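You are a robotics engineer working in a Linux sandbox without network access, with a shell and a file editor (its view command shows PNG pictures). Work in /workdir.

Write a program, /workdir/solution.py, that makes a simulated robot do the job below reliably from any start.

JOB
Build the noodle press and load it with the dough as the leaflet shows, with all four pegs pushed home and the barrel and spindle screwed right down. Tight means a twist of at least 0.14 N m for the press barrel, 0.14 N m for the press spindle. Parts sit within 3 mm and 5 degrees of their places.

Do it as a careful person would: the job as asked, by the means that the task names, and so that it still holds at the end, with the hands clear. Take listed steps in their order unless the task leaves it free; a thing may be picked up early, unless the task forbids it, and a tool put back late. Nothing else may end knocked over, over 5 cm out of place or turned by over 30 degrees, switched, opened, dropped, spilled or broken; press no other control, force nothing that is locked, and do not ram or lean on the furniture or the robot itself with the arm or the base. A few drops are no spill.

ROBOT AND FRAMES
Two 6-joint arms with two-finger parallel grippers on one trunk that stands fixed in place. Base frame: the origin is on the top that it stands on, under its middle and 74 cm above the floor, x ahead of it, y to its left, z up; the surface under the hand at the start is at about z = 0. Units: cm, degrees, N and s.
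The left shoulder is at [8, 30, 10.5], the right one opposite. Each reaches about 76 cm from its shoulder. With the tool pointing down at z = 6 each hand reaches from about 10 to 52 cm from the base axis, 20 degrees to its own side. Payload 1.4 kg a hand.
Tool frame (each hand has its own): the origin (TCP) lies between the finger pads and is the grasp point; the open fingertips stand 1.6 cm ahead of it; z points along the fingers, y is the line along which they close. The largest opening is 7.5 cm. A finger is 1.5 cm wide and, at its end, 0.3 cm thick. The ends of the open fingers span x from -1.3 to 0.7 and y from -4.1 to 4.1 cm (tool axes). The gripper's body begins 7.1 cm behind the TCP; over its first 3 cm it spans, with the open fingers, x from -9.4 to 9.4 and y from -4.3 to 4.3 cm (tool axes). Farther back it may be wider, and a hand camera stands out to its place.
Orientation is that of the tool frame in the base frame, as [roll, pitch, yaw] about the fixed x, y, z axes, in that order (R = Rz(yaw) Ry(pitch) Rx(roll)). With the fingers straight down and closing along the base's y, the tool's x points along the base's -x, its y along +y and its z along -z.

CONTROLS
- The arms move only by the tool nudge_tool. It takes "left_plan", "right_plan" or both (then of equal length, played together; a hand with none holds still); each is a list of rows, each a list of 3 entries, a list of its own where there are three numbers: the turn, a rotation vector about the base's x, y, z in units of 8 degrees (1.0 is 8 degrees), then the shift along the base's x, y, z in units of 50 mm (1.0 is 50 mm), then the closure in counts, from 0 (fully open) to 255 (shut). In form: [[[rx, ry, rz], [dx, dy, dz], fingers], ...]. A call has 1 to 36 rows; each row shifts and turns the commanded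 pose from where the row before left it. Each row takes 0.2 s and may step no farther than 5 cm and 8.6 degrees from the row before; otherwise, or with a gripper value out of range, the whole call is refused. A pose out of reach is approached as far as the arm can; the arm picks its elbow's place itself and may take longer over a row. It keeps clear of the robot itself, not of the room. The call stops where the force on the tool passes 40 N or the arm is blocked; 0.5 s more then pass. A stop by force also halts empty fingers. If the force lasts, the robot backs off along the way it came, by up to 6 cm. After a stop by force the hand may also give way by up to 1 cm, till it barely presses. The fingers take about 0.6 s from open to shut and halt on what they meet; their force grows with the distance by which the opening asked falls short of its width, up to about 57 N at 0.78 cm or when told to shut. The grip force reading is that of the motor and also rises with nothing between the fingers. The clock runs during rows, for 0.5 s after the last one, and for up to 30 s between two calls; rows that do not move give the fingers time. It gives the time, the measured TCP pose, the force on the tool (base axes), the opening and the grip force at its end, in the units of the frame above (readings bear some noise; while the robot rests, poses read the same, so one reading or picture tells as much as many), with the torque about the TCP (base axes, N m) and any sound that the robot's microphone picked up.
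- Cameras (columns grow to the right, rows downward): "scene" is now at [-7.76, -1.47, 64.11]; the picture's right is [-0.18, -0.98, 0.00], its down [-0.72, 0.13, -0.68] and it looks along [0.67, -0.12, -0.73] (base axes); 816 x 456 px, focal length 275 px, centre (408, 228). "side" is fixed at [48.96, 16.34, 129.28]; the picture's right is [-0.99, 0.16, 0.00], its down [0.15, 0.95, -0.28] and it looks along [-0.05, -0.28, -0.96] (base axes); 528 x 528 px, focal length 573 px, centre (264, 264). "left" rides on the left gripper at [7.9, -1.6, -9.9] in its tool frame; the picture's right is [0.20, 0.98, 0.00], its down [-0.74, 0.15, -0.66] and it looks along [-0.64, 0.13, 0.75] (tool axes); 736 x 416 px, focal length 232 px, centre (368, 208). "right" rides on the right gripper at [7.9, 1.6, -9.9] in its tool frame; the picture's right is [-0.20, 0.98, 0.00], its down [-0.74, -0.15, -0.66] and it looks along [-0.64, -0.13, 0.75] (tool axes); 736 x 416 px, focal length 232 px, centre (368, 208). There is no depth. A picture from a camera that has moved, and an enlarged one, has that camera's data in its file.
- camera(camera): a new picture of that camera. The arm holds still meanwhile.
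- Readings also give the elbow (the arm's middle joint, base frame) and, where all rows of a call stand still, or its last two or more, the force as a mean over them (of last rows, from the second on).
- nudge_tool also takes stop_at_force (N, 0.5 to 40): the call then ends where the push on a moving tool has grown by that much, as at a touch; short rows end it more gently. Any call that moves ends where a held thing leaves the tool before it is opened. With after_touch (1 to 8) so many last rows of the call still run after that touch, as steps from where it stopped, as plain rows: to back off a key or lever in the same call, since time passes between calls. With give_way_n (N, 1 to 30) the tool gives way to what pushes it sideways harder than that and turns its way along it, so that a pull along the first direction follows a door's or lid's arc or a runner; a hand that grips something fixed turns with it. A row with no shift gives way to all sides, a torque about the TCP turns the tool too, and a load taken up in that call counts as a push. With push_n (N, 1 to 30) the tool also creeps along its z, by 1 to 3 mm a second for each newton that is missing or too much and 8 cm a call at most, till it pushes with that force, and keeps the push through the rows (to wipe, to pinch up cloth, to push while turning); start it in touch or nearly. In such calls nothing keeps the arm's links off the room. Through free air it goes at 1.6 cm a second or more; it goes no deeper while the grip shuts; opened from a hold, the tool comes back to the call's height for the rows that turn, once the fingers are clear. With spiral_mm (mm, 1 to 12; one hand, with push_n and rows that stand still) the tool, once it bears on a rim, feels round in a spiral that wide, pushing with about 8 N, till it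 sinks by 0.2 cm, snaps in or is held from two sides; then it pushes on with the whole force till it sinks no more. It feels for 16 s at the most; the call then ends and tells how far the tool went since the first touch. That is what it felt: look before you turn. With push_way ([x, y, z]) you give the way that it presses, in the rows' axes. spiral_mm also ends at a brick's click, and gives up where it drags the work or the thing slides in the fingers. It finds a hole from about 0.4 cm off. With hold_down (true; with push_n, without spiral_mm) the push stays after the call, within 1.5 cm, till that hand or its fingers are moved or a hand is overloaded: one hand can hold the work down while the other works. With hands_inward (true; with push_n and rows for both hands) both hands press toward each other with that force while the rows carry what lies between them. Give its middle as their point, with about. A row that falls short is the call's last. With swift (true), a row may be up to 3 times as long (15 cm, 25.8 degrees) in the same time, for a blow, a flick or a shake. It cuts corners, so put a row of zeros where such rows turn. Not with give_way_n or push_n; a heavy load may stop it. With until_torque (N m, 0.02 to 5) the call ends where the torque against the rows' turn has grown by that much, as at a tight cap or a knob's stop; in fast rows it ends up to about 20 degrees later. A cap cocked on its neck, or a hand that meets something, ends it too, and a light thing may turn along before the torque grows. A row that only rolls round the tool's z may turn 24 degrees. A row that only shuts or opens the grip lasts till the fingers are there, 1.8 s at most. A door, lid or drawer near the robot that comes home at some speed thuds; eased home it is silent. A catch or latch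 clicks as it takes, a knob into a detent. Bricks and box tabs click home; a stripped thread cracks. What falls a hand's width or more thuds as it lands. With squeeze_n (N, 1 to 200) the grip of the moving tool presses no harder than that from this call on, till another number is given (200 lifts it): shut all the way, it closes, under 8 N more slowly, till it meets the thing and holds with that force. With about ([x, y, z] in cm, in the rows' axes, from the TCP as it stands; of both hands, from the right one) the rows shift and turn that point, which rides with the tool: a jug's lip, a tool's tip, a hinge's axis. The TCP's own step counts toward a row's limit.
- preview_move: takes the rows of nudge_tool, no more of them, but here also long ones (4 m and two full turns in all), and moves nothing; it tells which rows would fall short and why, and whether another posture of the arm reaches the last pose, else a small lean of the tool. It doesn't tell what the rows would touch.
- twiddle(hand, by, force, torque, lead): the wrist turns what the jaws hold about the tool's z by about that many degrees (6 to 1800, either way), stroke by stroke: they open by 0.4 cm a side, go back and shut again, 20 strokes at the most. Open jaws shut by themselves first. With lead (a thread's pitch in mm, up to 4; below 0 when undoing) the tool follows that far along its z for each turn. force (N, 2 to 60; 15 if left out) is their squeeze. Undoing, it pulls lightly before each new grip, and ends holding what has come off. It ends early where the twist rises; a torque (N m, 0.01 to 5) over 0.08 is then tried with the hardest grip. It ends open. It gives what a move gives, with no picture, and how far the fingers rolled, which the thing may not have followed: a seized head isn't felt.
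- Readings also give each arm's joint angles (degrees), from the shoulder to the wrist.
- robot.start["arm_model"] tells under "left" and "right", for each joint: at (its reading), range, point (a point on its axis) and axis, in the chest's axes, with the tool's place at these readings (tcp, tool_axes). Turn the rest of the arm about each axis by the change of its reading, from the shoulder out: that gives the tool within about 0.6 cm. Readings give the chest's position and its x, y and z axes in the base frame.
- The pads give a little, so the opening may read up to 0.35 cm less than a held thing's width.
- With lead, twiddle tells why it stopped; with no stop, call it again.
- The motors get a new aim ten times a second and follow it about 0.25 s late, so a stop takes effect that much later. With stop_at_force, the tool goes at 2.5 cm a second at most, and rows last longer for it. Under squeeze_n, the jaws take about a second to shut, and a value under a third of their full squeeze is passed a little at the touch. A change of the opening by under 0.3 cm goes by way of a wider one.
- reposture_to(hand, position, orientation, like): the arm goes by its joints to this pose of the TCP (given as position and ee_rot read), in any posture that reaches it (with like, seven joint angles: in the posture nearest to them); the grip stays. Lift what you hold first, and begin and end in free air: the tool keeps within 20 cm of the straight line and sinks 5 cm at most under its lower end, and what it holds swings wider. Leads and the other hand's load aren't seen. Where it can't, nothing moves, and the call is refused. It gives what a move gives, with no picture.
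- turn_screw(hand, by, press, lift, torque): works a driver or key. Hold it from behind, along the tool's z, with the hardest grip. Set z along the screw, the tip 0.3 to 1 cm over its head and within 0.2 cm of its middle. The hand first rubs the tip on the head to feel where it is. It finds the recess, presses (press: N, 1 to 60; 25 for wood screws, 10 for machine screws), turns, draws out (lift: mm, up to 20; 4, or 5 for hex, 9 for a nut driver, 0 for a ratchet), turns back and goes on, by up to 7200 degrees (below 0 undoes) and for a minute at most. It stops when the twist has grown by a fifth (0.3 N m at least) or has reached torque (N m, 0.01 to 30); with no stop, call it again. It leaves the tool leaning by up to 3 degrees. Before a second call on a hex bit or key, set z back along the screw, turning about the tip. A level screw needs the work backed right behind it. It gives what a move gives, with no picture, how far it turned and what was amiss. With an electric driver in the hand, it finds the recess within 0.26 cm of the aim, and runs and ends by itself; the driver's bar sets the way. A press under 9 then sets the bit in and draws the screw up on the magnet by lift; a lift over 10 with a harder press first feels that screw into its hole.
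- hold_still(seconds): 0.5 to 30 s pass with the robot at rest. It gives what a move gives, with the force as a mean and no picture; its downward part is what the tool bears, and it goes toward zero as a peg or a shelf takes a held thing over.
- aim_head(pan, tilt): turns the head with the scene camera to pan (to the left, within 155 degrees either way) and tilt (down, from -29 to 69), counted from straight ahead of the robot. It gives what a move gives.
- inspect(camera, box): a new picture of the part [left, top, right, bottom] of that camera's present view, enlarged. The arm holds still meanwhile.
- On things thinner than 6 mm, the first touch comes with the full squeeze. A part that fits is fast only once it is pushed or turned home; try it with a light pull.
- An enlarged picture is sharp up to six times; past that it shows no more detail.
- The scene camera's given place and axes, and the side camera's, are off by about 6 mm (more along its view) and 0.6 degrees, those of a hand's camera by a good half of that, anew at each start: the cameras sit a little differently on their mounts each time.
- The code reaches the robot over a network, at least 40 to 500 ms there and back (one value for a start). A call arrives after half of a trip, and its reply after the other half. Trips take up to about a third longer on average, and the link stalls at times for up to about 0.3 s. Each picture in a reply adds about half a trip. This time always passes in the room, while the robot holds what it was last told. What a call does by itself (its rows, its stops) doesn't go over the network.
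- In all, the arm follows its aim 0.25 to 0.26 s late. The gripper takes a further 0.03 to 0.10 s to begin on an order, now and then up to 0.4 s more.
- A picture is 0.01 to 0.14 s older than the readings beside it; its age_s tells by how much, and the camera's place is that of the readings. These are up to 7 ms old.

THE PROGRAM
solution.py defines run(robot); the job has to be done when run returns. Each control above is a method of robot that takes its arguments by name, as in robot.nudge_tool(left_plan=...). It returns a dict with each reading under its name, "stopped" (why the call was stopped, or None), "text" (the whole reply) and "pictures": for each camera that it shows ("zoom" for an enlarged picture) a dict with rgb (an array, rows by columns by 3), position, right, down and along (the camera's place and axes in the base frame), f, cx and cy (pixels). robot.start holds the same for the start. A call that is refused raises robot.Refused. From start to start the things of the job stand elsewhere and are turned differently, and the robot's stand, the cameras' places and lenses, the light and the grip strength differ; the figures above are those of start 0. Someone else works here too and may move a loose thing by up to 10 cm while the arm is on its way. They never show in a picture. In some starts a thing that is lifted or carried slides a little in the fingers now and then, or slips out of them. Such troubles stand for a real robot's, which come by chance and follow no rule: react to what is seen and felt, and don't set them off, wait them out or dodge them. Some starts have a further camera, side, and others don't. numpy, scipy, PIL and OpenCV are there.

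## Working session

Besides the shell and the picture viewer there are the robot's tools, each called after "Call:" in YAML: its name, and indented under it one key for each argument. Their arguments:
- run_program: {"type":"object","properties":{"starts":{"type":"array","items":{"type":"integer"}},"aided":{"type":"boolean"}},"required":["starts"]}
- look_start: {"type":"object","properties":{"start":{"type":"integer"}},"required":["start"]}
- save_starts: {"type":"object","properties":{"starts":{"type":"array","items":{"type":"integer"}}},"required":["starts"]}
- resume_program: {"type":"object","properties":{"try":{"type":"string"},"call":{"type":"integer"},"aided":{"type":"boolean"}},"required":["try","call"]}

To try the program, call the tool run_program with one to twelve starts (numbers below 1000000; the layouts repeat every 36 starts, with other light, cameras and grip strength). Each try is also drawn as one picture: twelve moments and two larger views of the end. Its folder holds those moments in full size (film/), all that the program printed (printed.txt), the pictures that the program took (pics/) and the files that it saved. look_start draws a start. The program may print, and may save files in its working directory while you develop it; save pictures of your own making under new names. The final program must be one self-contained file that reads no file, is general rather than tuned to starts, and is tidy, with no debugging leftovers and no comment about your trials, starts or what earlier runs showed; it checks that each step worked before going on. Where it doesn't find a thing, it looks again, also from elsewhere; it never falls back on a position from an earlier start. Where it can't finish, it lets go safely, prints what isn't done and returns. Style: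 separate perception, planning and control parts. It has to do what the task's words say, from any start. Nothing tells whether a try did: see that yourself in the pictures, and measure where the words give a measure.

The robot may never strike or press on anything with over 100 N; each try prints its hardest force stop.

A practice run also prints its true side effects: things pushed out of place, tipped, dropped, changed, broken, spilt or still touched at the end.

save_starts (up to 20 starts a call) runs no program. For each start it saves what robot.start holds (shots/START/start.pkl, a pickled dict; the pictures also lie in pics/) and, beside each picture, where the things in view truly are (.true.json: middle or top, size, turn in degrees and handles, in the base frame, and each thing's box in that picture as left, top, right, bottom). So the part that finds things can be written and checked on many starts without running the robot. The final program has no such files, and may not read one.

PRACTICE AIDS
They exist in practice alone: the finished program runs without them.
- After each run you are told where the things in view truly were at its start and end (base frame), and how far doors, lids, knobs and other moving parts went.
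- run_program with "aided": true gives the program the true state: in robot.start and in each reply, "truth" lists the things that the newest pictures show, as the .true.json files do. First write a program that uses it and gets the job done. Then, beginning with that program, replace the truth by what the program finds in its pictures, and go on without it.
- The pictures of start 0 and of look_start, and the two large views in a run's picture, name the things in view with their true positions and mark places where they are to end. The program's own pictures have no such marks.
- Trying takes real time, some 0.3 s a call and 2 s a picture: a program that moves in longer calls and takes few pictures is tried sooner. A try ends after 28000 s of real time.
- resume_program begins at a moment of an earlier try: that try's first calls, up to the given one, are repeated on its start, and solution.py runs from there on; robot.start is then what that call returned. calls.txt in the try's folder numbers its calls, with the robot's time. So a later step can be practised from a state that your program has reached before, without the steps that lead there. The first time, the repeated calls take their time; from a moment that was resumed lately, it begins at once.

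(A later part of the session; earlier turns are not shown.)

```bash
cd /workdir; cat src/70_skills.py src/60_arm.py
```

```text
# ======================================================================
# Control: taking, carrying and setting down
# ======================================================================

class Hands:
    """The skills that move parts about the table."""

    def __init__(self, robot):
        self.robot, self.world = robot, World()
        self.arms = [Arm(robot, 'left'), Arm(robot, 'right')]
        self.eyes = Eyes(robot, self.world, self.arms)
        self.planner = Planner(self.world, self.arms)

    def fold_arms(self):
        """Draws both arms in and up, out of the scene camera's way, before anything is known of the table."""
        for arm in self.arms:
            heading = arm.q[0]
            arm.set_opening(OPEN)
            for posture in ([heading, -18, 85, 80, 90, 0], np.r_[heading, FOLDED], Planner.PARK):
                arm.follow(np.array([posture]))

    def travel(self, arm, goal, opening=None):
        """Goes to a posture by a free way; the other arm makes room first."""
        for other in self.arms:
            if other is not arm:
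                self.park(other)
        self.go(arm, goal, opening)

    def room(self, arm):
        other = self.other(arm)
        return Room(arm.model, self.world.bodies() + [(arm_shape(other.model, other.q), ORIGIN)])

    def go(self, arm, goal, opening=None):
        way = self.room(arm).route(arm.aim, goal, max(arm.opening, opening or 0), arm.load_points())
        if opening:
            arm.set_opening(opening)
        arm.follow(way[1:], 0.7 if arm.held else 1.0)

    def other(self, arm):
        return self.arms[1 - self.arms.index(arm)]

    @staticmethod
    def is_parked(arm):
        return np.abs(arm.aim - Planner.PARK).max() < 2

    def park(self, arm):
        if not self.is_parked(arm):
            self.go(arm, Planner.PARK)

    def calibrate(self, arm):
        """Lets the hand camera see the table from several postures, to learn the arm's errors."""
        tray = self.world.one(FRAME_TRAY if arm.side == 'left' else FITTINGS_TRAY)
        base = self.world.one(BASE) or tray
        good = 0
        for target, variant in ((tray, 0), (tray, 1), (base, 2), (base, 1), (tray, 2), (base, 0), (tray, 3)):
            for posture in self.planner.viewpoints(arm, target.centre, variant)[:1]:
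                self.travel(arm, posture, OPEN)
                if not arm.fingers_seen:
                    arm.fingers_seen = self.eyes.calibrate_fingers(arm)
                good += self.eyes.look(arm)
            if good == 4:
                return
        if good < 2:
            raise Stuck('the %s hand camera does not show the things on the table' % arm.side)

    def calibrate_arms(self):
        for arm in self.arms:
            self.calibrate(arm)

    def search(self, spots, blind):
        """Searches with the hands' cameras while parts are missing, first where the scene camera is blind."""
        worth = np.where(blind, 1.0, 0.06)
        options = self.world.missing() and [(arm, q, self.eyes.near_sight(arm, q, spots))
                                            for arm in self.arms for q in self.planner.lookouts(arm)]
        for _ in range(16):
            if not self.world.missing() or not options:
                return
            gains = [worth @ shown * (0.7 if self.is_parked(arm) else 1.0) for arm, _, shown in options]
            arm, q, shown = options.pop(int(np.argmax(gains)))
            worth[shown] *= 0.15
            try:
                self.travel(arm, q, OPEN)
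            except Stuck:
                continue
            self.eyes.search_near(arm)

    def examine(self, part):
        """Looks at a part from as near as a hand's camera safely gets."""
        corners = apply(part.T, part.shape.vertices())
        top = np.r_[part.centre[:2], corners[:, 2].max() + 0.5]
        options = [(length(arm.model.tool(q)[:3, 3] - top), arm, q) for arm in self.arms
                   for q in self.planner.lookouts(arm) if self.eyes.near_sight(arm, q, top[None])[0]]
        if options:
            _, arm, q = min(options, key=lambda option: option[0])
            self.travel(arm, q, OPEN)
            if not self.eyes.look(arm, part, corners):
                raise Mishap('the %s is not where it seemed to be' % part.kind.name, part)

    def clear_hands(self):
        """Gets both hands empty and out of the way."""
        for arm in self.arms:
            if not self.is_parked(arm):
                self.planner.shunned.append(arm.tool)
                arm.slide(self.room(arm).way_out(arm.tool, arm.opening, arm.load_points()))
            if arm.held:
                self.put_down(arm, self.planner.spot_for(arm))
        for arm in self.arms:
            self.park(arm)

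    def approach(self, arm, part, hold):
        """Brings the open hand before a part and looks at it; gives the hold as it is now."""
        opening = opening_for(hold.grip.width)
        self.travel(arm, arm.model.solve(hold.back), opening)
        for _ in range(3):
            before = part.T
            if not self.eyes.look(arm, part, apply(part.T, part.shape.vertices()) if part.kind.bulk < 12 else None):
                raise Mishap('the %s is not where it was' % part.kind.name, part)
            motion = part.T @ inverse(before)
            hold = hold._replace(tool=motion @ hold.tool, back=motion @ hold.back, part=motion @ hold.part)
            move, turn = distance_between(arm.tool, hold.back)
            if move > 1.5 or turn > 12 or tilt_of(motion) > 7:
                raise Mishap('the %s is not as it was' % part.kind.name)
            if move < 0.6 and turn < 4:
                break
            arm.slide(hold.back)
        return hold

    def pick(self, arm, part, hold):
        kind, hold = part.kind, self.approach(arm, part, hold)
        way_in = step_between(hold.tool, hold.back)
        arm.settle(moved(hold.tool, way_in * 0.4), 0.15, 2)
        arm.slide(moved(hold.tool, way_in * 0.03), 0.2)
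        if arm.off(hold.tool) > 0.25:
            arm.slide(moved(hold.tool, way_in * 0.03), 0.2)
        if kind is BASE:      # its ring is so low that the fingertips have to rest on the board
            arm.slide(shift(-0.4 * UP) @ hold.tool, 0.1, False)
        arm.shut(kind.squeeze)
        if not -0.55 - kind.give < arm.opening - hold.grip.width < (0.14 if tilt_of(hold.part) < 4 else 0.35):
            gripped = arm.opening
            arm.open(opening_for(max(gripped, hold.grip.width)))
            arm.slide(hold.back)
            raise Mishap('the fingers shut to %.1f cm on the %s' % (gripped, kind.name), part if gripped < 0.4 else None)
        planned = inverse(hold.grip.pose)
        off = step_between(planned, inverse(arm.tool) @ hold.part) * [0, 1, 0, 1, 0, 1]
        self.world.things.remove(part)
        part.T, arm.grip = moved(planned, off), hold.grip
        arm.carry(part)
        lift = lift_for(kind, hold.part, self.world.bodies())
        arm.slide(shift(lift * UP) @ hold.tool, 0.15 if kind is BASE else 0.3)

    def put_down(self, arm, T):
        """Sets the held part on the table at T."""
        part = arm.held
        for _ in range(3):
            grip = arm.grip
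            hold, = self.planner.on_table(arm, part, T, [grip])
            if np.isinf(hold.cost):
                raise Mishap('the %s cannot be set down there' % part.kind.name)
            self.travel(arm, arm.model.solve(shift(lift_for(part.kind) * UP) @ hold.tool))
            self.eyes.look(arm)
            if arm.grip is grip:
                break
        tool = hold.part @ inverse(part.T)
        arm.settle(shift(0.8 * UP) @ tool, 0.3, 2)
        arm.slide(shift(-0.12 * UP) @ tool, 0.15, False)
        self.release(arm, tool @ inverse(hold.tool) @ hold.back, FINGER_GAP)
        part.T = hold.part
        if part.kind.falls_to(part.T)[1] < 5:
            self.world.set_on_floor(part, UP)
            self.world.things.append(part)
        else:
            self.eyes.search_near(arm)

    def release(self, arm, back, gap):
        """Lets the surface take the held part's weight, opens, and backs off."""
        arm.carry(None)
        arm.follow(arm.aim[None], 0.2, False)
        arm.open(opening_for(arm.grip.width, gap))
        arm.slide(back)

    def make(self, move):
        self.pick(move.arm, move.part, move.take)
        if move.put is not None:
            self.put_down(move.arm, move.put)


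# ======================================================================
# Control: one arm
# ======================================================================

LOST = 'left the tool'      # the robot's words for a held thing that has slipped


class Mishap(Exception):
    """Something went otherwise than planned; a new look and another try may mend it."""

    def __init__(self, text, suspect=None):
        super().__init__(text)
        self.suspect = suspect      # a thing that isn't where it was thought to be


class Arm:
    """Moves an arm to true poses, making up for the lag of its joints."""
    ROW = np.array([3.8, 6.5, 12.0])      # cm, degrees of the tool and degrees of a joint in a row at full pace
    GIVE = np.array([0.72, 0.72, 0.72, 5.7, 5.7, 5.7])      # degrees that a joint gives for each N m
    DRIFT = 0.3      # the share of a long move's miss that is put down to the commanded pose, which isn't told

    def __init__(self, robot, side):
        self.robot, self.side, self.model = robot, side, ArmModel(side)
        self.linkage = self.model.linkage
        self.q = None
        self.read(robot.start)
        self.command = self.linkage.tool(self.q)
        self.aim = self.q                   # the posture last asked for
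        self.sense = np.zeros(6)            # the way that each joint last turned
        self.friction = np.array([0.22, 0.3, 0.25, 0.4, 0.27, 0.27])
        self.trim = np.zeros(6)
        self.fingers = 0
        self.held = None                    # a thing whose pose is given in the tool's frame
        self.grip = None
        self.taken = self.gripped = None    # the held thing's pose and the opening when it last came to rest
        self.fingers_seen = False

    def read(self, reply):
        roll, pitch, yaw = reply[self.side + '_ee_rot']
        q = self.linkage.solve(shift(reply[self.side + '_position']) @ rot_z(yaw) @ rot_y(pitch) @ rot_x(roll))
        if not np.isfinite(q).all():
            q = np.delete(reply[self.side + '_joint angles'], 2)
        if self.q is not None:
            self.model.travel(self.q, q)
        self.q, self.opening = q, reply[self.side + '_opening']
        self.torque = np.array(reply[self.side + '_wrist_torque'])

    @property
    def tool(self):
        return self.model.tool(self.q)

    def carry(self, thing):
        self.held, self.taken, self.gripped = thing, thing and thing.T, self.opening
        self.model.load = thing.kind.weight if thing else 0.0

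    def load_points(self):
        return apply(self.held.T, self.held.kind.skin) if self.held else None

    def droop(self, q):
        return self.GIVE * (self.linkage.gravity(q, self.model.load) - self.linkage.gravity(q, 0.0))

    def commands_for(self, postures):
        return self.linkage.tool(np.clip(postures - self.droop(postures), self.linkage.LOW, self.linkage.HIGH))

    def send(self, commands, **options):
        """Plays commanded poses, one to a row. A few rows that the robot cuts short are passed over."""
        patience = 4
        while len(commands):
            commands = self.within_rows(commands)
            some = commands[:36]
            steps = step_between(np.r_[self.command[None], some[:-1]], some)
            rows = [[(step[:3] / (8 * RAD)).tolist(), (step[3:] / 5).tolist(), self.fingers] for step in steps]
            try:
                reply = self.robot.nudge_tool(**{self.side + '_plan': rows}, **options)
            except self.robot.Refused as refusal:
                reply = dict(self.robot.hold_still(seconds=0.5), stopped=str(refusal))
            self.read(reply)
            stopped, short = reply['stopped'], re.search(r'out of reach.*?row (\d+)', reply['text'])
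            self.command = self.commands_for(self.q) if stopped or short else some[-1]
            if LOST in (stopped or '') and not self.held and patience:      # it is known, or no part was carried
                commands, patience = commands[int(re.search(r'row (\d+)|$', stopped)[1] or 1) - 1:], patience - 1
                continue
            commands = commands[int(short[1]) + 1 if short else 36:]
            patience -= bool(short)
            if short and not (patience > 0 and len(commands)):
                stopped = 'the arm fell short of a pose'
            if self.held and LOST in (stopped or ''):
                self.read(self.robot.hold_still(seconds=2))
            if self.held and self.opening < max(self.gripped - 0.7, self.gripped / 2):
                self.carry(None)
                stopped = stopped or 'the part has left the fingers'
            if stopped:
                self.aim, self.trim, self.sense = self.q, np.zeros(6), np.zeros(6)
                self.command = self.commands_for(self.q)
                raise Mishap(stopped)

    def timed(self, postures, pace):
        """Postures for rows along a chain of postures, starting and ending gently."""
        fine = np.concatenate([np.linspace(a, b, int(np.abs(b - a).max() / 2) + 1, endpoint=False)
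                               for a, b in zip(postures, postures[1:])] + [postures[-1:]])
        tools = self.linkage.tool(fine)
        steps = step_between(tools[:-1], tools[1:])
        sizes = np.c_[np.linalg.norm(steps[:, 3:], axis=1), np.linalg.norm(steps[:, :3], axis=1) / RAD,
                      np.abs(np.diff(fine, axis=0)).max(1)]
        clock = np.r_[0, np.cumsum((sizes / self.ROW).max(1) / pace + 1e-9)]
        for count in itertools.count(1):
            speeds = np.minimum(1, np.minimum(np.arange(1, count + 1), np.arange(count, 0, -1)) / 3.5)
            if speeds.sum() >= clock[-1]:
                times = np.cumsum(speeds) * clock[-1] / speeds.sum()
                return np.stack([np.interp(times, clock, column) for column in fine.T], 1)

    def follow(self, postures, pace=1.0, free=True, **options):
        """Goes through postures. free says that the move ends touching nothing, so that its lag tells something."""
        start = self.aim
        rows = self.timed(np.r_[start[None], postures], pace)
        lags, anchor = [], start
        for q in rows:
            turned = np.abs(q - anchor) > 0.07
            self.sense = np.where(turned, np.sign(q - anchor), self.sense)
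            anchor = np.where(turned, q, anchor)
            lags.append(self.friction * self.sense + self.trim * np.exp(-(length(q - start) / 25) ** 2))
        self.trim = lags[-1] - self.friction * self.sense
        self.aim = rows[-1]
        commands = self.commands_for(rows + lags)
        self.send(np.r_[commands, commands[-1:]], **options)
        if free:
            miss, far = self.aim - self.q, np.abs(self.aim - start) > 2
            lesson = np.clip(0.2 * miss * self.sense, -0.06, 0.06) * far
            self.friction = np.clip(self.friction + lesson, 0.08, 0.9)
            unexplained = miss - np.clip(0.5 * miss, -0.2, 0.2)
            if length(self.aim - start) > 40 and not self.held:
                self.command = moved(self.command, self.DRIFT * step_between(*self.linkage.tool(np.array([self.aim, self.q]))))
                unexplained -= self.DRIFT * miss
            self.trim = np.clip(self.trim + unexplained - lesson * self.sense, -3, 3)

    def within_rows(self, commands):
        """The commands, with poses put between those that lie too far apart for one row."""
        chain = np.r_[self.command[None], commands]
        steps = step_between(chain[:-1], chain[1:])
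        counts = np.maximum(np.linalg.norm(steps[:, 3:], axis=1) / 4.9, np.linalg.norm(steps[:, :3], axis=1) / RAD / 8.4)
        return np.concatenate([moved(T, np.outer(np.arange(1, n + 1) / n, step))
                               for T, step, n in zip(chain, steps, counts.astype(int) + 1)])

    def trace(self, poses, pace=0.4, free=True, **options):
        """Moves the tool through true poses."""
        postures = self.model.solve(poses)
        if np.any(self.linkage.margin(postures) < -3):
            raise Mishap('a pose is out of reach')
        self.follow(postures, pace, free, **options)

    def slide(self, T, pace=0.4, free=True, **options):
        """Moves the tool straight to a true pose."""
        self.trace(straight(self.model.tool(self.aim), T), pace, free, **options)

    def shake_loose(self):
        """Rocks the joints less and less, which leaves them in the middle of their friction's play."""
        swing = np.outer((1, -0.8, 0.6, -0.45, 0.3, -0.15, 0, 0), (2 * self.friction + 0.2) * (1, 1, -1, 1, 1, 1))
        self.sense = np.zeros(6)
        self.send(self.commands_for(self.aim + self.trim + swing))
        self.trim = np.clip(self.trim + 0.8 * (self.aim - self.q), -3, 3)

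    def settle(self, T, tolerance=0.1, tries=3):
        """Slides to a pose in free air, and corrects what the joints' friction leaves over."""
        self.slide(T)
        for _ in range(tries):
            if self.off(T) < tolerance:
                break
            self.shake_loose()

    def off(self, T):
        """How far the fingers, and what they hold, are from where they would be with the tool at T."""
        points = np.array([(0, -3, 1), (0, 3, 1)])
        if self.held:
            points = np.r_[points, apply(self.held.T, self.held.shape.vertices())]
        return np.linalg.norm(apply(self.tool, points) - apply(T, points), axis=1).max()

    def set_opening(self, opening):
        """The fingers take this opening during the next move."""
        self.fingers = int(round(255 * (1 - min(opening, OPEN) / OPEN)))

    def open(self, opening):
        self.set_opening(opening)
        self.send(np.array([self.command] * 2))

    def shut(self, squeeze):
        self.set_opening(0.0)
        for _ in range(4):
            before = self.opening
            self.send(np.array([self.command] * 3), squeeze_n=squeeze)
            if squeeze > 8 or abs(self.opening - before) < 0.05:
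                break
```

```bash
cd /workdir; cat dev/l.sh; awk -F'[# ]' '$2>=512 && $2<=552' runs/043_start2/log.txt | cut -c1-220; grep -n "peg" runs/043_start2/log.txt | head -20 | cut -c1-200
```

```text
#!/bin/sh
# dev/l.sh RUN_START [from-regex] : log without the plain moves
sed -n "/${2:-STATE ready\\|RESUMED}/,\$p" /workdir/runs/$1/log.txt | grep -v "${3:-  mv \\|  route\\|shut}" | cut -c1-${4:-190}
#512 t1012    mv shake [0.06 0.11 -0.50 | 0.7 0.3 -0.0] off 0.55
#513 t1014    mv shake [-0.02 0.11 0.05 | 0.0 0.1 0.2] off 0.12
#514 t1016    mv l free (35.38 -17.09 26.01 y170.7 t104.8) miss [0.01 0.07 0.34 | -0.5 -0.2 -0.2] F [-0.8, 1.2, 0.5] M [0.0, -0.04, -0.03] op 7.47 
#515 t1018    mv shake [0.02 0.05 -0.20 | 0.3 -0.1 0.2] off 0.22
#516 t1020    mv shake [-0.02 -0.05 -0.23 | 0.3 0.0 -0.1] off 0.25
#517 t1022    mv l CONT (35.42 -16.42 25.62 y168.3 t105.2) miss [-0.07 0.15 -0.05 | 0.3 0.1 -0.0] F [-0.3, -1.6, -0.5] M [-0.01, 0.01, 0.03] op 7.47 
#518 t1028    shut left (25,) 3.12 21.10
#519 t1029    shut left (45,) 3.09 42.70
#521 t1032    mv l free (35.30 -17.06 26.07 y171.2 t104.9) miss [-0.07 0.10 0.40 | -0.5 -0.1 0.2] F [0.5, 1.5, -0.5] M [0.01, -0.02, -0.01] op 7.50 
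#522 t1034    mv l free (31.04 -16.49 26.61 y168.0 t105.0) miss [-0.07 -0.14 -0.23 | 0.3 -0.1 -0.1] F [0.7, -1.2, 0.3] M [0.02, 0.0, -0.01] op 7.50 
#522 t1034 STATE t11 real 1447 rss 343
#522 t1034  PLAN right peg (3.98 -48.98 2.40 y130.0 t83.8) cost 2.2 grip 36 w1.6 tool tilt 28 head -84 put (33.88 -27.95 0.39 y164.3 t9.8) cpu 0.4
#522 t1034    route 3 cpu 0.2
#523 t1040    mv l free (28.19 43.08 34.02 y-151.3 t131.6) miss [0.06 -0.32 0.01 | 0.1 0.1 0.1] F [0.0, -0.6, 0.9] M [0.03, 0.0, 0.03] op 7.50 
#523 t1040    route 3 cpu 0.1
#524 t1044    mv r free (4.22 -50.36 6.19 y95.7 t152.1) miss [-0.02 0.18 -0.11 | -0.1 -0.1 0.1] F [-0.3, 0.7, 0.1] M [0.0, 0.01, 0.0] op 3.36 
#526 t1044   LOOK k0526 right True q mera=0.74 sure=0.80 tool [0.00 0.01 0.18 | -0.1 0.0 0.0] peg[-0.02 0.15 -0.00 | 2.4 7.7 3.3]  cpu 0.1
#526 t1044 MISHAP Mishap the peg is not as it was approach < pick < make < take_for < fit_part < do_step < insist
#527 t1047    mv r free (4.15 -50.54 10.04 y95.8 t152.0) miss [-0.07 -0.19 -0.06 | 0.2 -0.1 -0.0] F [-0.5, 0.2, 0.1] M [-0.06, 0.03, 0.0] op 3.36 
#528 t1051    mv r free (28.66 -41.87 33.31 y148.0 t133.6) miss [-0.26 0.06 0.08 | -0.2 -0.2 -0.1] F [0.0, -0.3, 0.5] M [0.01, 0.01, 0.02] op 3.36 
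#535 t1051   REVIEW missing [] cpu 0.3
#535 t1051   FOUND [] cpu 0.0
#535 t1051  PLAN right peg (3.96 -48.82 2.40 y52.2 t87.1) cost 3.8 grip 36 w0.9 tool tilt 0 head -81 put (33.77 -28.41 1.63 y-123.6 t33.1) cpu 0.4
#536 t1057    mv r free (3.94 -49.33 8.25 y98.9 t179.7) miss [-0.13 0.01 -0.17 | 0.3 0.0 0.1] F [-0.5, -0.2, 0.3] M [0.0, 0.0, 0.01] op 2.76 
#538 t1057   LOOK k0538 right True q mera=0.76 sure=0.76 tool [-0.10 0.12 0.11 | -0.1 0.0 0.1] peg[-0.04 0.11 -0.08 | -8.9 -3.3 -1.7]  cpu 0.1
#538 t1057 MISHAP Mishap the peg is not as it was approach < pick < make < take_for < fit_part < do_step < insist
#539 t1059    mv r free (3.73 -49.25 9.96 y99.0 t179.4) miss [-0.12 -0.02 0.11 | 0.3 -0.1 0.0] F [1.3, 0.5, 0.7] M [-0.01, 0.02, -0.03] op 2.76 
#540 t1063    mv r free (28.77 -42.11 33.25 y148.1 t134.1) miss [-0.13 -0.19 0.02 | 0.1 0.3 0.1] F [-1.0, 0.2, 0.4] M [-0.03, 0.05, 0.01] op 2.76 
#547 t1063   REVIEW missing [] cpu 0.3
#547 t1063   FOUND [] cpu 0.0
#547 t1063  PLAN right peg (3.92 -48.72 2.32 y92.1 t77.9) cost 4.2 grip 36 w1.6 tool tilt 28 head -83 put (33.96 -27.99 0.13 y159.0 t3.9) cpu 0.4
#547 t1063    route 3 cpu 0.1
#548 t1070    mv r free (4.37 -50.39 6.45 y97.0 t151.8) miss [0.26 0.05 0.16 | 0.2 -0.0 0.2] F [0.9, 1.5, 0.0] M [-0.02, 0.01, -0.01] op 3.36 
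#550 t1070   LOOK k0550 right True q mera=0.73 sure=0.79 tool [-0.00 -0.00 0.16 | -0.1 0.0 0.0] peg[0.03 -0.08 0.08 | 9.3 3.1 1.2]  cpu 0.1
#550 t1070 MISHAP Mishap the peg is not as it was approach < pick < make < take_for < fit_part < do_step < insist
#551 t1072    mv r free (4.34 -50.40 9.47 y97.0 t151.8) miss [-0.02 -0.01 -0.12 | 0.1 0.0 0.0] F [-0.1, -0.1, -0.6] M [-0.01, -0.01, 0.01] op 3.36 
#552 t1076    mv r free (28.87 -42.01 33.32 y147.7 t133.7) miss [-0.04 -0.09 0.08 | 0.1 -0.2 -0.1] F [0.1, -0.4, 1.2] M [0.0, 0.0, 0.01] op 3.36 
28:#35 t65   FOUND [('peg', '(18.16 -53.34 -0.01 y117.3 t0.0)'), ('peg', '(3.98 -48.98 2.40 y130.0 t83.8)')] cpu 2.3
176:#165 t345  PLAN right peg (28.60 -47.78 0.48 y-89.6 t0.1) cost 3.0 grip 5 w1.6 tool tilt 47 head -90 put None cpu 0.1
179:#168 t352   LOOK k0168 right True q mera=0.76 sure=0.83 tool [0.08 0.09 -0.15 | -0.1 0.1 0.2] peg[-0.05 0.04 0.00 | 0.0 0.0 -0.1]  cpu 0.2
192:#181 t378  PUSHED first lower peg True dist 1.84
196:#187 t384   CHECK k0187 first lower peg q mera=0.75 sure=0.75 sure=0.78 [-0.00 0.01 0.04 | -0.4 -0.4 0.5] (-9.84 0.01 10.54 y0.5 t0.5) True
213:#202 t419  PLAN right peg (32.00 -67.13 -0.02 y41.2 t0.0) cost 6.4 grip 10 w1.6 tool tilt 32 head -49 put (13.00 -10.50 0.00 y-120.0 t0.0) cpu 1.3
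217:#206 t430   LOOK k0206 right True q mera=0.81 sure=0.86 tool [-0.04 0.01 0.11 | -0.1 -0.0 0.0] peg[-0.17 0.02 0.06 | 0.0 -0.1 0.4]  cpu 0.1
230:#219 t460  PLAN left peg (13.00 -10.50 0.00 y-120.0 t0.0) cost 3.0 grip 5 w1.6 tool tilt 47 head -120 put None cpu 0.1
235:#223 t474   LOOK k0223 left True q mera=0.83 sure=0.86 tool [0.02 0.02 -0.05 | -0.2 -0.1 0.1] peg[-0.16 -0.13 0.01 | 0.0 -0.1 0.1]  cpu 0.2
237:#226 t476   LOOK k0226 left True q mera=0.84 sure=0.86 tool [-0.04 -0.01 -0.01 | 0.0 0.0 0.0] peg[-0.01 -0.04 -0.02 | 0.0 -0.0 -0.5]  cpu 0.2
239:#229 t478   LOOK k0229 left True q mera=0.82 sure=0.85 tool [-0.05 -0.01 -0.02 | 0.0 0.0 -0.1] peg[0.04 0.02 0.01 | 0.1 -0.1 0.3]  cpu 0.2
256:#246 t507  PUSHED second lower peg True dist 1.59
260:#252 t512   CHECK k0252 second lower peg q mera=0.80 sure=0.67 sure=0.78 [0.23 -0.13 0.05 | -0.9 -0.4 -0.7] (9.82 -0.13 10.55 y179.3 t1.0) True
499:#486 t967  PLAN right peg (18.16 -53.34 -0.01 y117.3 t0.0) cost 3.4 grip 10 w1.6 tool tilt 32 head 27 put None cpu 0.0
502:#489 t973   LOOK k0489 right True q mera=0.77 sure=0.85 tool [-0.19 0.09 0.04 | 0.3 -0.1 -0.0] peg[-0.18 0.26 0.02 | 0.0 0.0 -0.2]  cpu 0.1
514:#500 t993  PUSHED first upper peg True dist 1.62
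518:#506 t998   CHECK k0506 first upper peg q mera=0.78 sure=0.81 sure=0.85 [0.02 -0.03 -0.01 | 0.4 0.7 1.0] (-9.60 -0.03 23.39 y1.0 t0.8) True
537:#522 t1034  PLAN right peg (3.98 -48.98 2.40 y130.0 t83.8) cost 2.2 grip 36 w1.6 tool tilt 28 head -84 put (33.88 -27.95 0.39 y164.3 t9.8) cpu 0.4
542:#526 t1044   LOOK k0526 right True q mera=0.74 sure=0.80 tool [0.00 0.01 0.18 | -0.1 0.0 0.0] peg[-0.02 0.15 -0.00 | 2.4 7.7 3.3]  cpu 0.1
543:#526 t1044 MISHAP Mishap the peg is not as it was approach < pick < make < take_for < fit_part < do_step < insist
```

```bash
cd /workdir; awk -F'[# ]' '$2>=400 && $2<=490' runs/043_start17/log.txt | cut -c1-220
```

```text
#400 t792    mv r CONT (38.27 -9.83 15.80 y-170.6 t160.4) miss [-0.09 0.08 -0.09 | -0.1 0.3 1.9] F [-1.8, -1.9, 0.6] M [0.07, -0.09, 0.23] op 4.80 
#401 t793 STROKE barrel sq 20.83 h 0.09 head 41.46 twist 0.23 (38.59 -9.89 0.03 y77.1 t0.1)
#403 t796    mv r free (38.33 -9.94 15.86 y170.1 t160.0) miss [-0.02 -0.09 -0.04 | -0.1 -0.0 0.4] F [-0.4, -0.5, 0.7] M [-0.01, 0.04, -0.02] op 6.01 
#404 t798    mv r free (36.80 -9.65 19.97 y170.2 t159.8) miss [-0.01 0.01 -0.11 | 0.0 -0.2 0.1] F [-0.2, -0.1, -0.1] M [-0.04, -0.01, -0.01] op 6.01 
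#406 t798   CHECK k0406 barrel q mera=0.76 sure=0.77 sure=0.80 [-0.00 -0.00 0.01 | 0.0 -0.1 0.0] (-0.01 0.03 10.60 y7.3 t0.1) True
#406 t798 STATE t07 real 1088 rss 373
#406 t798  PLAN right dough (36.53 -59.35 -1.33 y-53.0 t1.5) cost 1.7 grip 2 w3.6 tool tilt 31 head -23 put None cpu 0.0
#406 t798    route 4 cpu 0.7
#407 t805    mv r free (33.91 -58.32 5.50 y157.0 t149.1) miss [-0.17 -0.00 -0.01 | -0.2 -0.3 0.0] F [-0.3, -0.4, 0.4] M [0.01, 0.03, -0.01] op 5.38 
#409 t805   IDENTIFY dough 0.35 -> 0.72 (35.32 -57.66 0.38 y-24.2 t0.2) cpu 0.3
#409 t805   LOOK k0409 right True q mera=0.64 sure=0.35 sure=0.80 sure=0.35 sure=0.49 sure=0.57 tool [-0.04 0.03 0.00 | -0.2 0.1 -0.1] dough[-1.22 1.69 1.72 | -0.5 -1.3 28.8]  cpu 0.5
#409 t805 MISHAP Mishap the dough is not as it was approach < pick < make < take_for < fit_part < do_step < insist
#410 t808    mv r free (33.93 -58.37 9.97 y157.0 t149.3) miss [0.05 -0.07 -0.03 | 0.1 0.1 0.1] F [0.0, 1.2, 0.6] M [-0.03, -0.03, -0.02] op 5.38 
#411 t811    mv r free (29.68 -41.92 34.03 y147.5 t131.9) miss [-0.01 0.09 0.11 | -0.1 0.1 0.4] F [1.3, -1.4, 1.4] M [-0.01, 0.04, 0.0] op 5.38 
#418 t811   REVIEW missing [] cpu 0.2
#418 t811   FOUND [] cpu 0.0
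#418 t811  PLAN right dough (35.32 -57.66 0.38 y-24.2 t0.2) cost 1.7 grip 2 w3.6 tool tilt 32 head -84 put None cpu 0.0
#419 t816    mv r free (34.90 -54.85 7.19 y96.3 t148.4) miss [-0.16 0.05 0.02 | 0.3 0.0 0.4] F [0.6, 0.0, -0.4] M [0.01, 0.03, 0.0] op 5.38 
#421 t816   LOOK k0421 right True q mera=0.76 sure=0.78 tool [0.11 0.07 0.02 | -0.1 0.1 0.0] dough[-0.11 -0.24 -0.08 | 1.1 -0.4 0.0]  cpu 0.1
#422 t818    mv r free (35.08 -56.58 4.36 y95.8 t149.5) miss [0.03 0.07 -0.46 | 0.4 0.4 -0.0] F [-1.3, -1.1, -0.8] M [0.01, 0.0, 0.02] op 5.38 
#423 t821    mv shake [0.10 -0.10 0.19 | -0.1 -0.2 -0.0] off 0.25
#424 t823    mv shake [0.08 -0.12 0.07 | -0.2 -0.2 -0.0] off 0.17
#425 t825    mv r free (35.11 -57.50 3.36 y95.5 t149.1) miss [-0.03 0.01 -0.02 | -0.0 0.0 -0.1] F [-0.3, 0.7, 0.3] M [0.03, 0.02, 0.02] op 5.38 
#427 t828    shut right (1,) 3.31 0.60
#428 t830    mv r free (35.11 -57.38 5.72 y95.8 t149.4) miss [-0.04 0.19 -0.05 | 0.3 0.2 0.1] F [0.5, 0.3, -0.8] M [-0.01, 0.0, 0.01] op 3.31 
#428 t830    route 4 cpu 0.4
#429 t837    mv r free (38.15 -9.98 20.82 y-178.3 t147.9) miss [0.19 -0.12 0.12 | 0.2 -0.3 -0.1] F [0.6, 1.2, 0.0] M [-0.04, 0.03, 0.02] op 3.31 
#431 t837   LOOK k0431 right True q held=0.67 mera=0.76 sure=0.78 tool [0.06 -0.03 -0.04 | -0.0 0.1 -0.1] base[0.00 0.00 0.01 | -0.2 -0.1 0.1] held [-0.04 -0.01 -0.09 | -0.3 -0.6 0.2] cpu 0.2
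#432 t839    mv r free (38.12 -9.75 19.72 y-177.4 t148.9) miss [0.07 -0.02 -0.16 | -0.1 0.0 0.1] F [0.4, -0.3, 1.5] M [-0.01, 0.01, 0.0] op 3.31 
#433 t841    mv shake [0.08 0.02 -0.11 | -0.1 0.0 0.0] off 0.15
#434 t843    mv shake [0.03 -0.01 0.04 | 0.1 -0.0 0.1] off 0.06
#435 t846    mv r CONT (38.07 -9.64 18.84 y-177.9 t148.2) miss [0.03 0.09 0.36 | 0.5 -0.6 0.0] F [2.7, 1.3, 1.6] M [0.05, 0.01, 0.03] op 2.77 
#436 t848 MISHAP Mishap the part has left the fingers send < shake_loose < lower_dough < insert < fit_part < do_step < insist
#437 t850    mv r free (38.18 -9.83 22.96 y-177.6 t148.7) miss [-0.05 -0.06 -0.22 | -0.4 0.6 0.2] F [0.0, -1.4, -2.0] M [0.01, -0.03, -0.02] op 2.61 
#437 t850    route 3 cpu 0.1
#438 t854    mv r free (29.50 -41.72 33.68 y147.6 t132.6) miss [-0.22 0.27 -0.24 | 0.4 0.6 0.6] F [-0.1, -0.9, 0.8] M [0.03, 0.04, 0.03] op 2.61 
#445 t854   REVIEW missing ['dough'] cpu 0.2
#445 t854   FOUND [] cpu 2.4
#446 t854   CHECK k0446 dough False
#453 t854   REVIEW missing ['dough'] cpu 0.2
#453 t854   FOUND [] cpu 2.4
#454 t868 TEXT ['heard: thud', 'heard: thud']
#454 t868    mv r free (20.89 -56.06 16.99 y50.2 t170.0) miss [-0.14 -0.13 0.08 | -0.0 0.0 0.2] F [-0.1, 0.1, 0.4] M [0.0, 0.0, 0.02] op 7.49 
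#455 t868   FOUND [] cpu 0.7
#456 t874    mv r free (9.56 -50.71 16.81 y170.0 t170.2) miss [-0.02 -0.04 -0.10 | -0.0 0.2 -0.0] F [0.1, -0.2, 0.7] M [-0.02, -0.01, 0.02] op 7.49 
#457 t874   FOUND [('dough', '(27.92 -40.61 0.39 y14.4 t0.1)')] cpu 0.2
#457 t874  PLAN right dough (27.92 -40.61 0.39 y14.4 t0.1) cost 2.0 grip 2 w3.6 tool tilt 32 head -106 put None cpu 0.0
#457 t874    route 3 cpu 0.1
#458 t880    mv r free (28.62 -37.83 7.16 y74.3 t148.3) miss [-0.09 0.10 0.02 | 0.4 0.0 -0.2] F [-0.8, -0.9, 0.9] M [0.0, 0.02, 0.05] op 5.38 
#460 t880   LOOK k0460 right True q mera=0.77 sure=0.76 tool [-0.02 0.11 0.09 | 0.0 0.1 -0.1] dough[-0.49 -0.37 -0.12 | 0.4 -0.2 -0.0]  cpu 0.1
#461 t882    mv r free (28.25 -38.21 7.13 y74.1 t148.5) miss [0.09 0.14 0.07 | 0.0 -0.1 -0.2] F [0.9, 0.4, 0.1] M [0.02, -0.01, -0.01] op 5.38 
#463 t882   LOOK k0463 right True q mera=0.78 sure=0.78 tool [0.02 0.08 -0.06 | 0.0 -0.0 0.1] dough[0.04 -0.01 -0.03 | 0.4 -0.2 -0.0]  cpu 0.1
#464 t884    mv r free (27.73 -39.91 4.58 y75.0 t148.8) miss [-0.07 -0.12 -0.16 | 0.0 0.3 0.4] F [1.7, 0.2, 0.9] M [-0.04, -0.01, -0.02] op 5.38 
#465 t886    mv shake [-0.11 -0.04 -0.04 | -0.1 0.1 -0.2] off 0.14
#466 t888    mv shake [-0.02 0.00 -0.02 | -0.0 -0.1 -0.1] off 0.03
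#467 t890    mv r free (27.69 -40.48 3.38 y74.3 t148.9) miss [0.12 0.11 0.06 | 0.0 0.0 -0.1] F [0.0, 0.3, 0.2] M [0.0, -0.02, 0.01] op 5.38 
#468 t891    mv r free (27.60 -40.54 3.32 y74.3 t148.9) miss [0.02 0.04 -0.00 | 0.0 0.2 -0.2] F [0.0, -0.4, 0.1] M [0.0, 0.0, -0.01] op 5.38 
#470 t895    shut right (1,) 3.24 1.10
#471 t897    mv r free (27.56 -40.63 5.74 y74.7 t148.8) miss [0.00 0.03 0.04 | -0.1 -0.1 0.4] F [0.4, -0.2, 0.0] M [0.01, -0.02, 0.01] op 3.24 
#471 t897    route 4 cpu 0.9
#473 t906    mv r free (38.20 -9.87 20.87 y167.0 t147.8) miss [0.08 -0.08 0.02 | -0.0 -0.0 -0.1] F [-0.7, -0.6, -1.3] M [-0.02, 0.0, 0.06] op 3.24 
#475 t906   LOOK k0475 right True q held=0.65 mera=0.79 sure=0.80 tool [0.01 -0.08 -0.00 | 0.1 -0.1 -0.1] base[-0.02 0.01 0.01 | -0.1 -0.1 -0.0] held [0.02 -0.08 -0.02 | -1.3 -0.6 0.8] cpu 0.2
#476 t908    mv r free (38.20 -9.49 20.80 y167.9 t148.2) miss [0.03 0.01 -0.08 | 0.3 -0.2 -0.0] F [-0.7, -0.9, -0.5] M [0.01, -0.02, -0.01] op 3.24 
#478 t908   LOOK k0478 right True q held=0.64 mera=0.78 sure=0.78 tool [0.00 -0.01 -0.00 | 0.0 0.0 0.0] base[0.00 -0.01 -0.00 | 0.0 -0.0 -0.0] held [0.00 -0.00 0.00 | -0.0 -0.0 0.0] cpu 0.2
#479 t910    mv r free (38.13 -9.46 20.27 y167.8 t148.3) miss [-0.03 0.05 0.15 | 0.1 -0.0 -0.2] F [1.0, -0.2, 0.5] M [0.01, 0.01, 0.04] op 3.24 
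#480 t913    mv shake [-0.02 -0.00 -0.05 | -0.2 0.0 0.2] off 0.07
#481 t915    mv r CONT (38.28 -9.57 19.05 y167.7 t147.5) miss [0.12 -0.06 0.33 | -0.0 -0.8 -0.2] F [1.4, 0.6, 1.5] M [0.03, 0.02, -0.01] op 3.24 
#482 t917    mv shake [0.18 -0.05 0.23 | 0.0 -0.7 -0.3] off 0.34
#484 t917   LOOK k0484 right True q held=0.52 mera=0.78 tool [-0.01 -0.00 0.01 | -0.1 -0.0 0.0]  held [0.03 0.05 0.10 | 1.0 1.3 -0.6] cpu 0.1
#484 t917  PUSHED dough True dist 3.57
#485 t919    mv r CONT (38.21 -9.63 19.00 y167.0 t146.6) miss [0.13 0.00 0.03 | 0.0 -0.6 -0.1] F [1.4, 1.8, 0.5] M [-0.02, 0.01, 0.0] op 3.24 
#486 t920    mv r CONT (38.28 -9.71 18.98 y167.1 t146.7) miss [0.19 -0.08 0.02 | -0.0 -0.4 -0.1] F [1.0, -0.7, -0.4] M [0.0, 0.02, 0.0] op 3.24 
#488 t924    mv r free (35.60 -9.00 22.57 y167.1 t147.5) miss [-0.11 0.06 -0.17 | 0.1 0.3 -0.1] F [0.1, 0.0, 0.4] M [0.01, 0.03, 0.01] op 4.60 
#488 t924    route 3 cpu 0.1
#489 t928    mv r free (29.66 -42.03 34.03 y147.0 t132.0) miss [-0.04 -0.04 0.11 | -0.1 0.0 -0.1] F [0.9, 0.2, 0.7] M [-0.03, -0.01, 0.0] op 4.60 
#490 t928   CHECK k0490 dough True
#490 t928 STATE s08 real 1316 rss 508
#490 t928  PLAN right plunger (52.04 -50.28 0.49 y-39.5 t0.1) cost 0.5 grip 2 w2.0 tool tilt 32 head 6 put None cpu 0.0
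```

```bash
cd /workdir; cat dev/k.py; python dev/k.py 043_start2 526 538; cp pics/a.jpg pics/b.jpg; python dev/k.py 043_start17 409 431 484; ls runs/043_start17/ | head -80 | tr '\n' ' '
```

```text
import sys,cv2,numpy as np
run=sys.argv[1]; sc=1.0; ims=[]
for n in sys.argv[2:]:
    if n[0]=='x': sc=float(n[1:]); continue
    im=cv2.imread('/workdir/runs/%s/%s'%(run,('k%04d.jpg'%int(n)) if n.isdigit() else n)); ims.append(im)
w=max(i.shape[1] for i in ims); ims=[np.pad(i,((0,0),(0,w-i.shape[1]),(0,0))) for i in ims]
cv2.imwrite('/workdir/pics/a.jpg',cv2.resize(np.concatenate(ims),None,fx=sc,fy=sc,interpolation=cv2.INTER_AREA),[1,90])
calls.txt film film.png k0017.jpg k0019.jpg k0021.jpg k0023.jpg k0027.jpg k0029.jpg k0031.jpg k0033.jpg k0037.jpg k0055.jpg k0071.jpg k0074.jpg k0082.jpg k0086.jpg k0098.jpg k0100.jpg k0109.jpg k0123.jpg k0125.jpg k0133.jpg k0137.jpg k0146.jpg k0149.jpg k0158.jpg k0161.jpg k0176.jpg k0179.jpg k0187.jpg k0196.jpg k0200.jpg k0213.jpg k0220.jpg k0229.jpg k0239.jpg k0252.jpg k0255.jpg k0268.jpg k0275.jpg k0287.jpg k0290.jpg k0298.jpg k0308.jpg k0311.jpg k0315.jpg k0329.jpg k0343.jpg k0357.jpg k0371.jpg k0385.jpg k0397.jpg k0406.jpg k0409.jpg k0421.jpg k0431.jpg k0446.jpg k0460.jpg k0463.jpg k0475.jpg k0478.jpg k0484.jpg k0490.jpg k0493.jpg k0502.jpg k0505.jpg k0513.jpg k0515.jpg k0523.jpg k0526.jpg k0529.jpg k0544.jpg k0547.jpg k0550.jpg k0557.jpg k0568.jpg k0572.jpg k0584.jpg k0591.jpg 
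```

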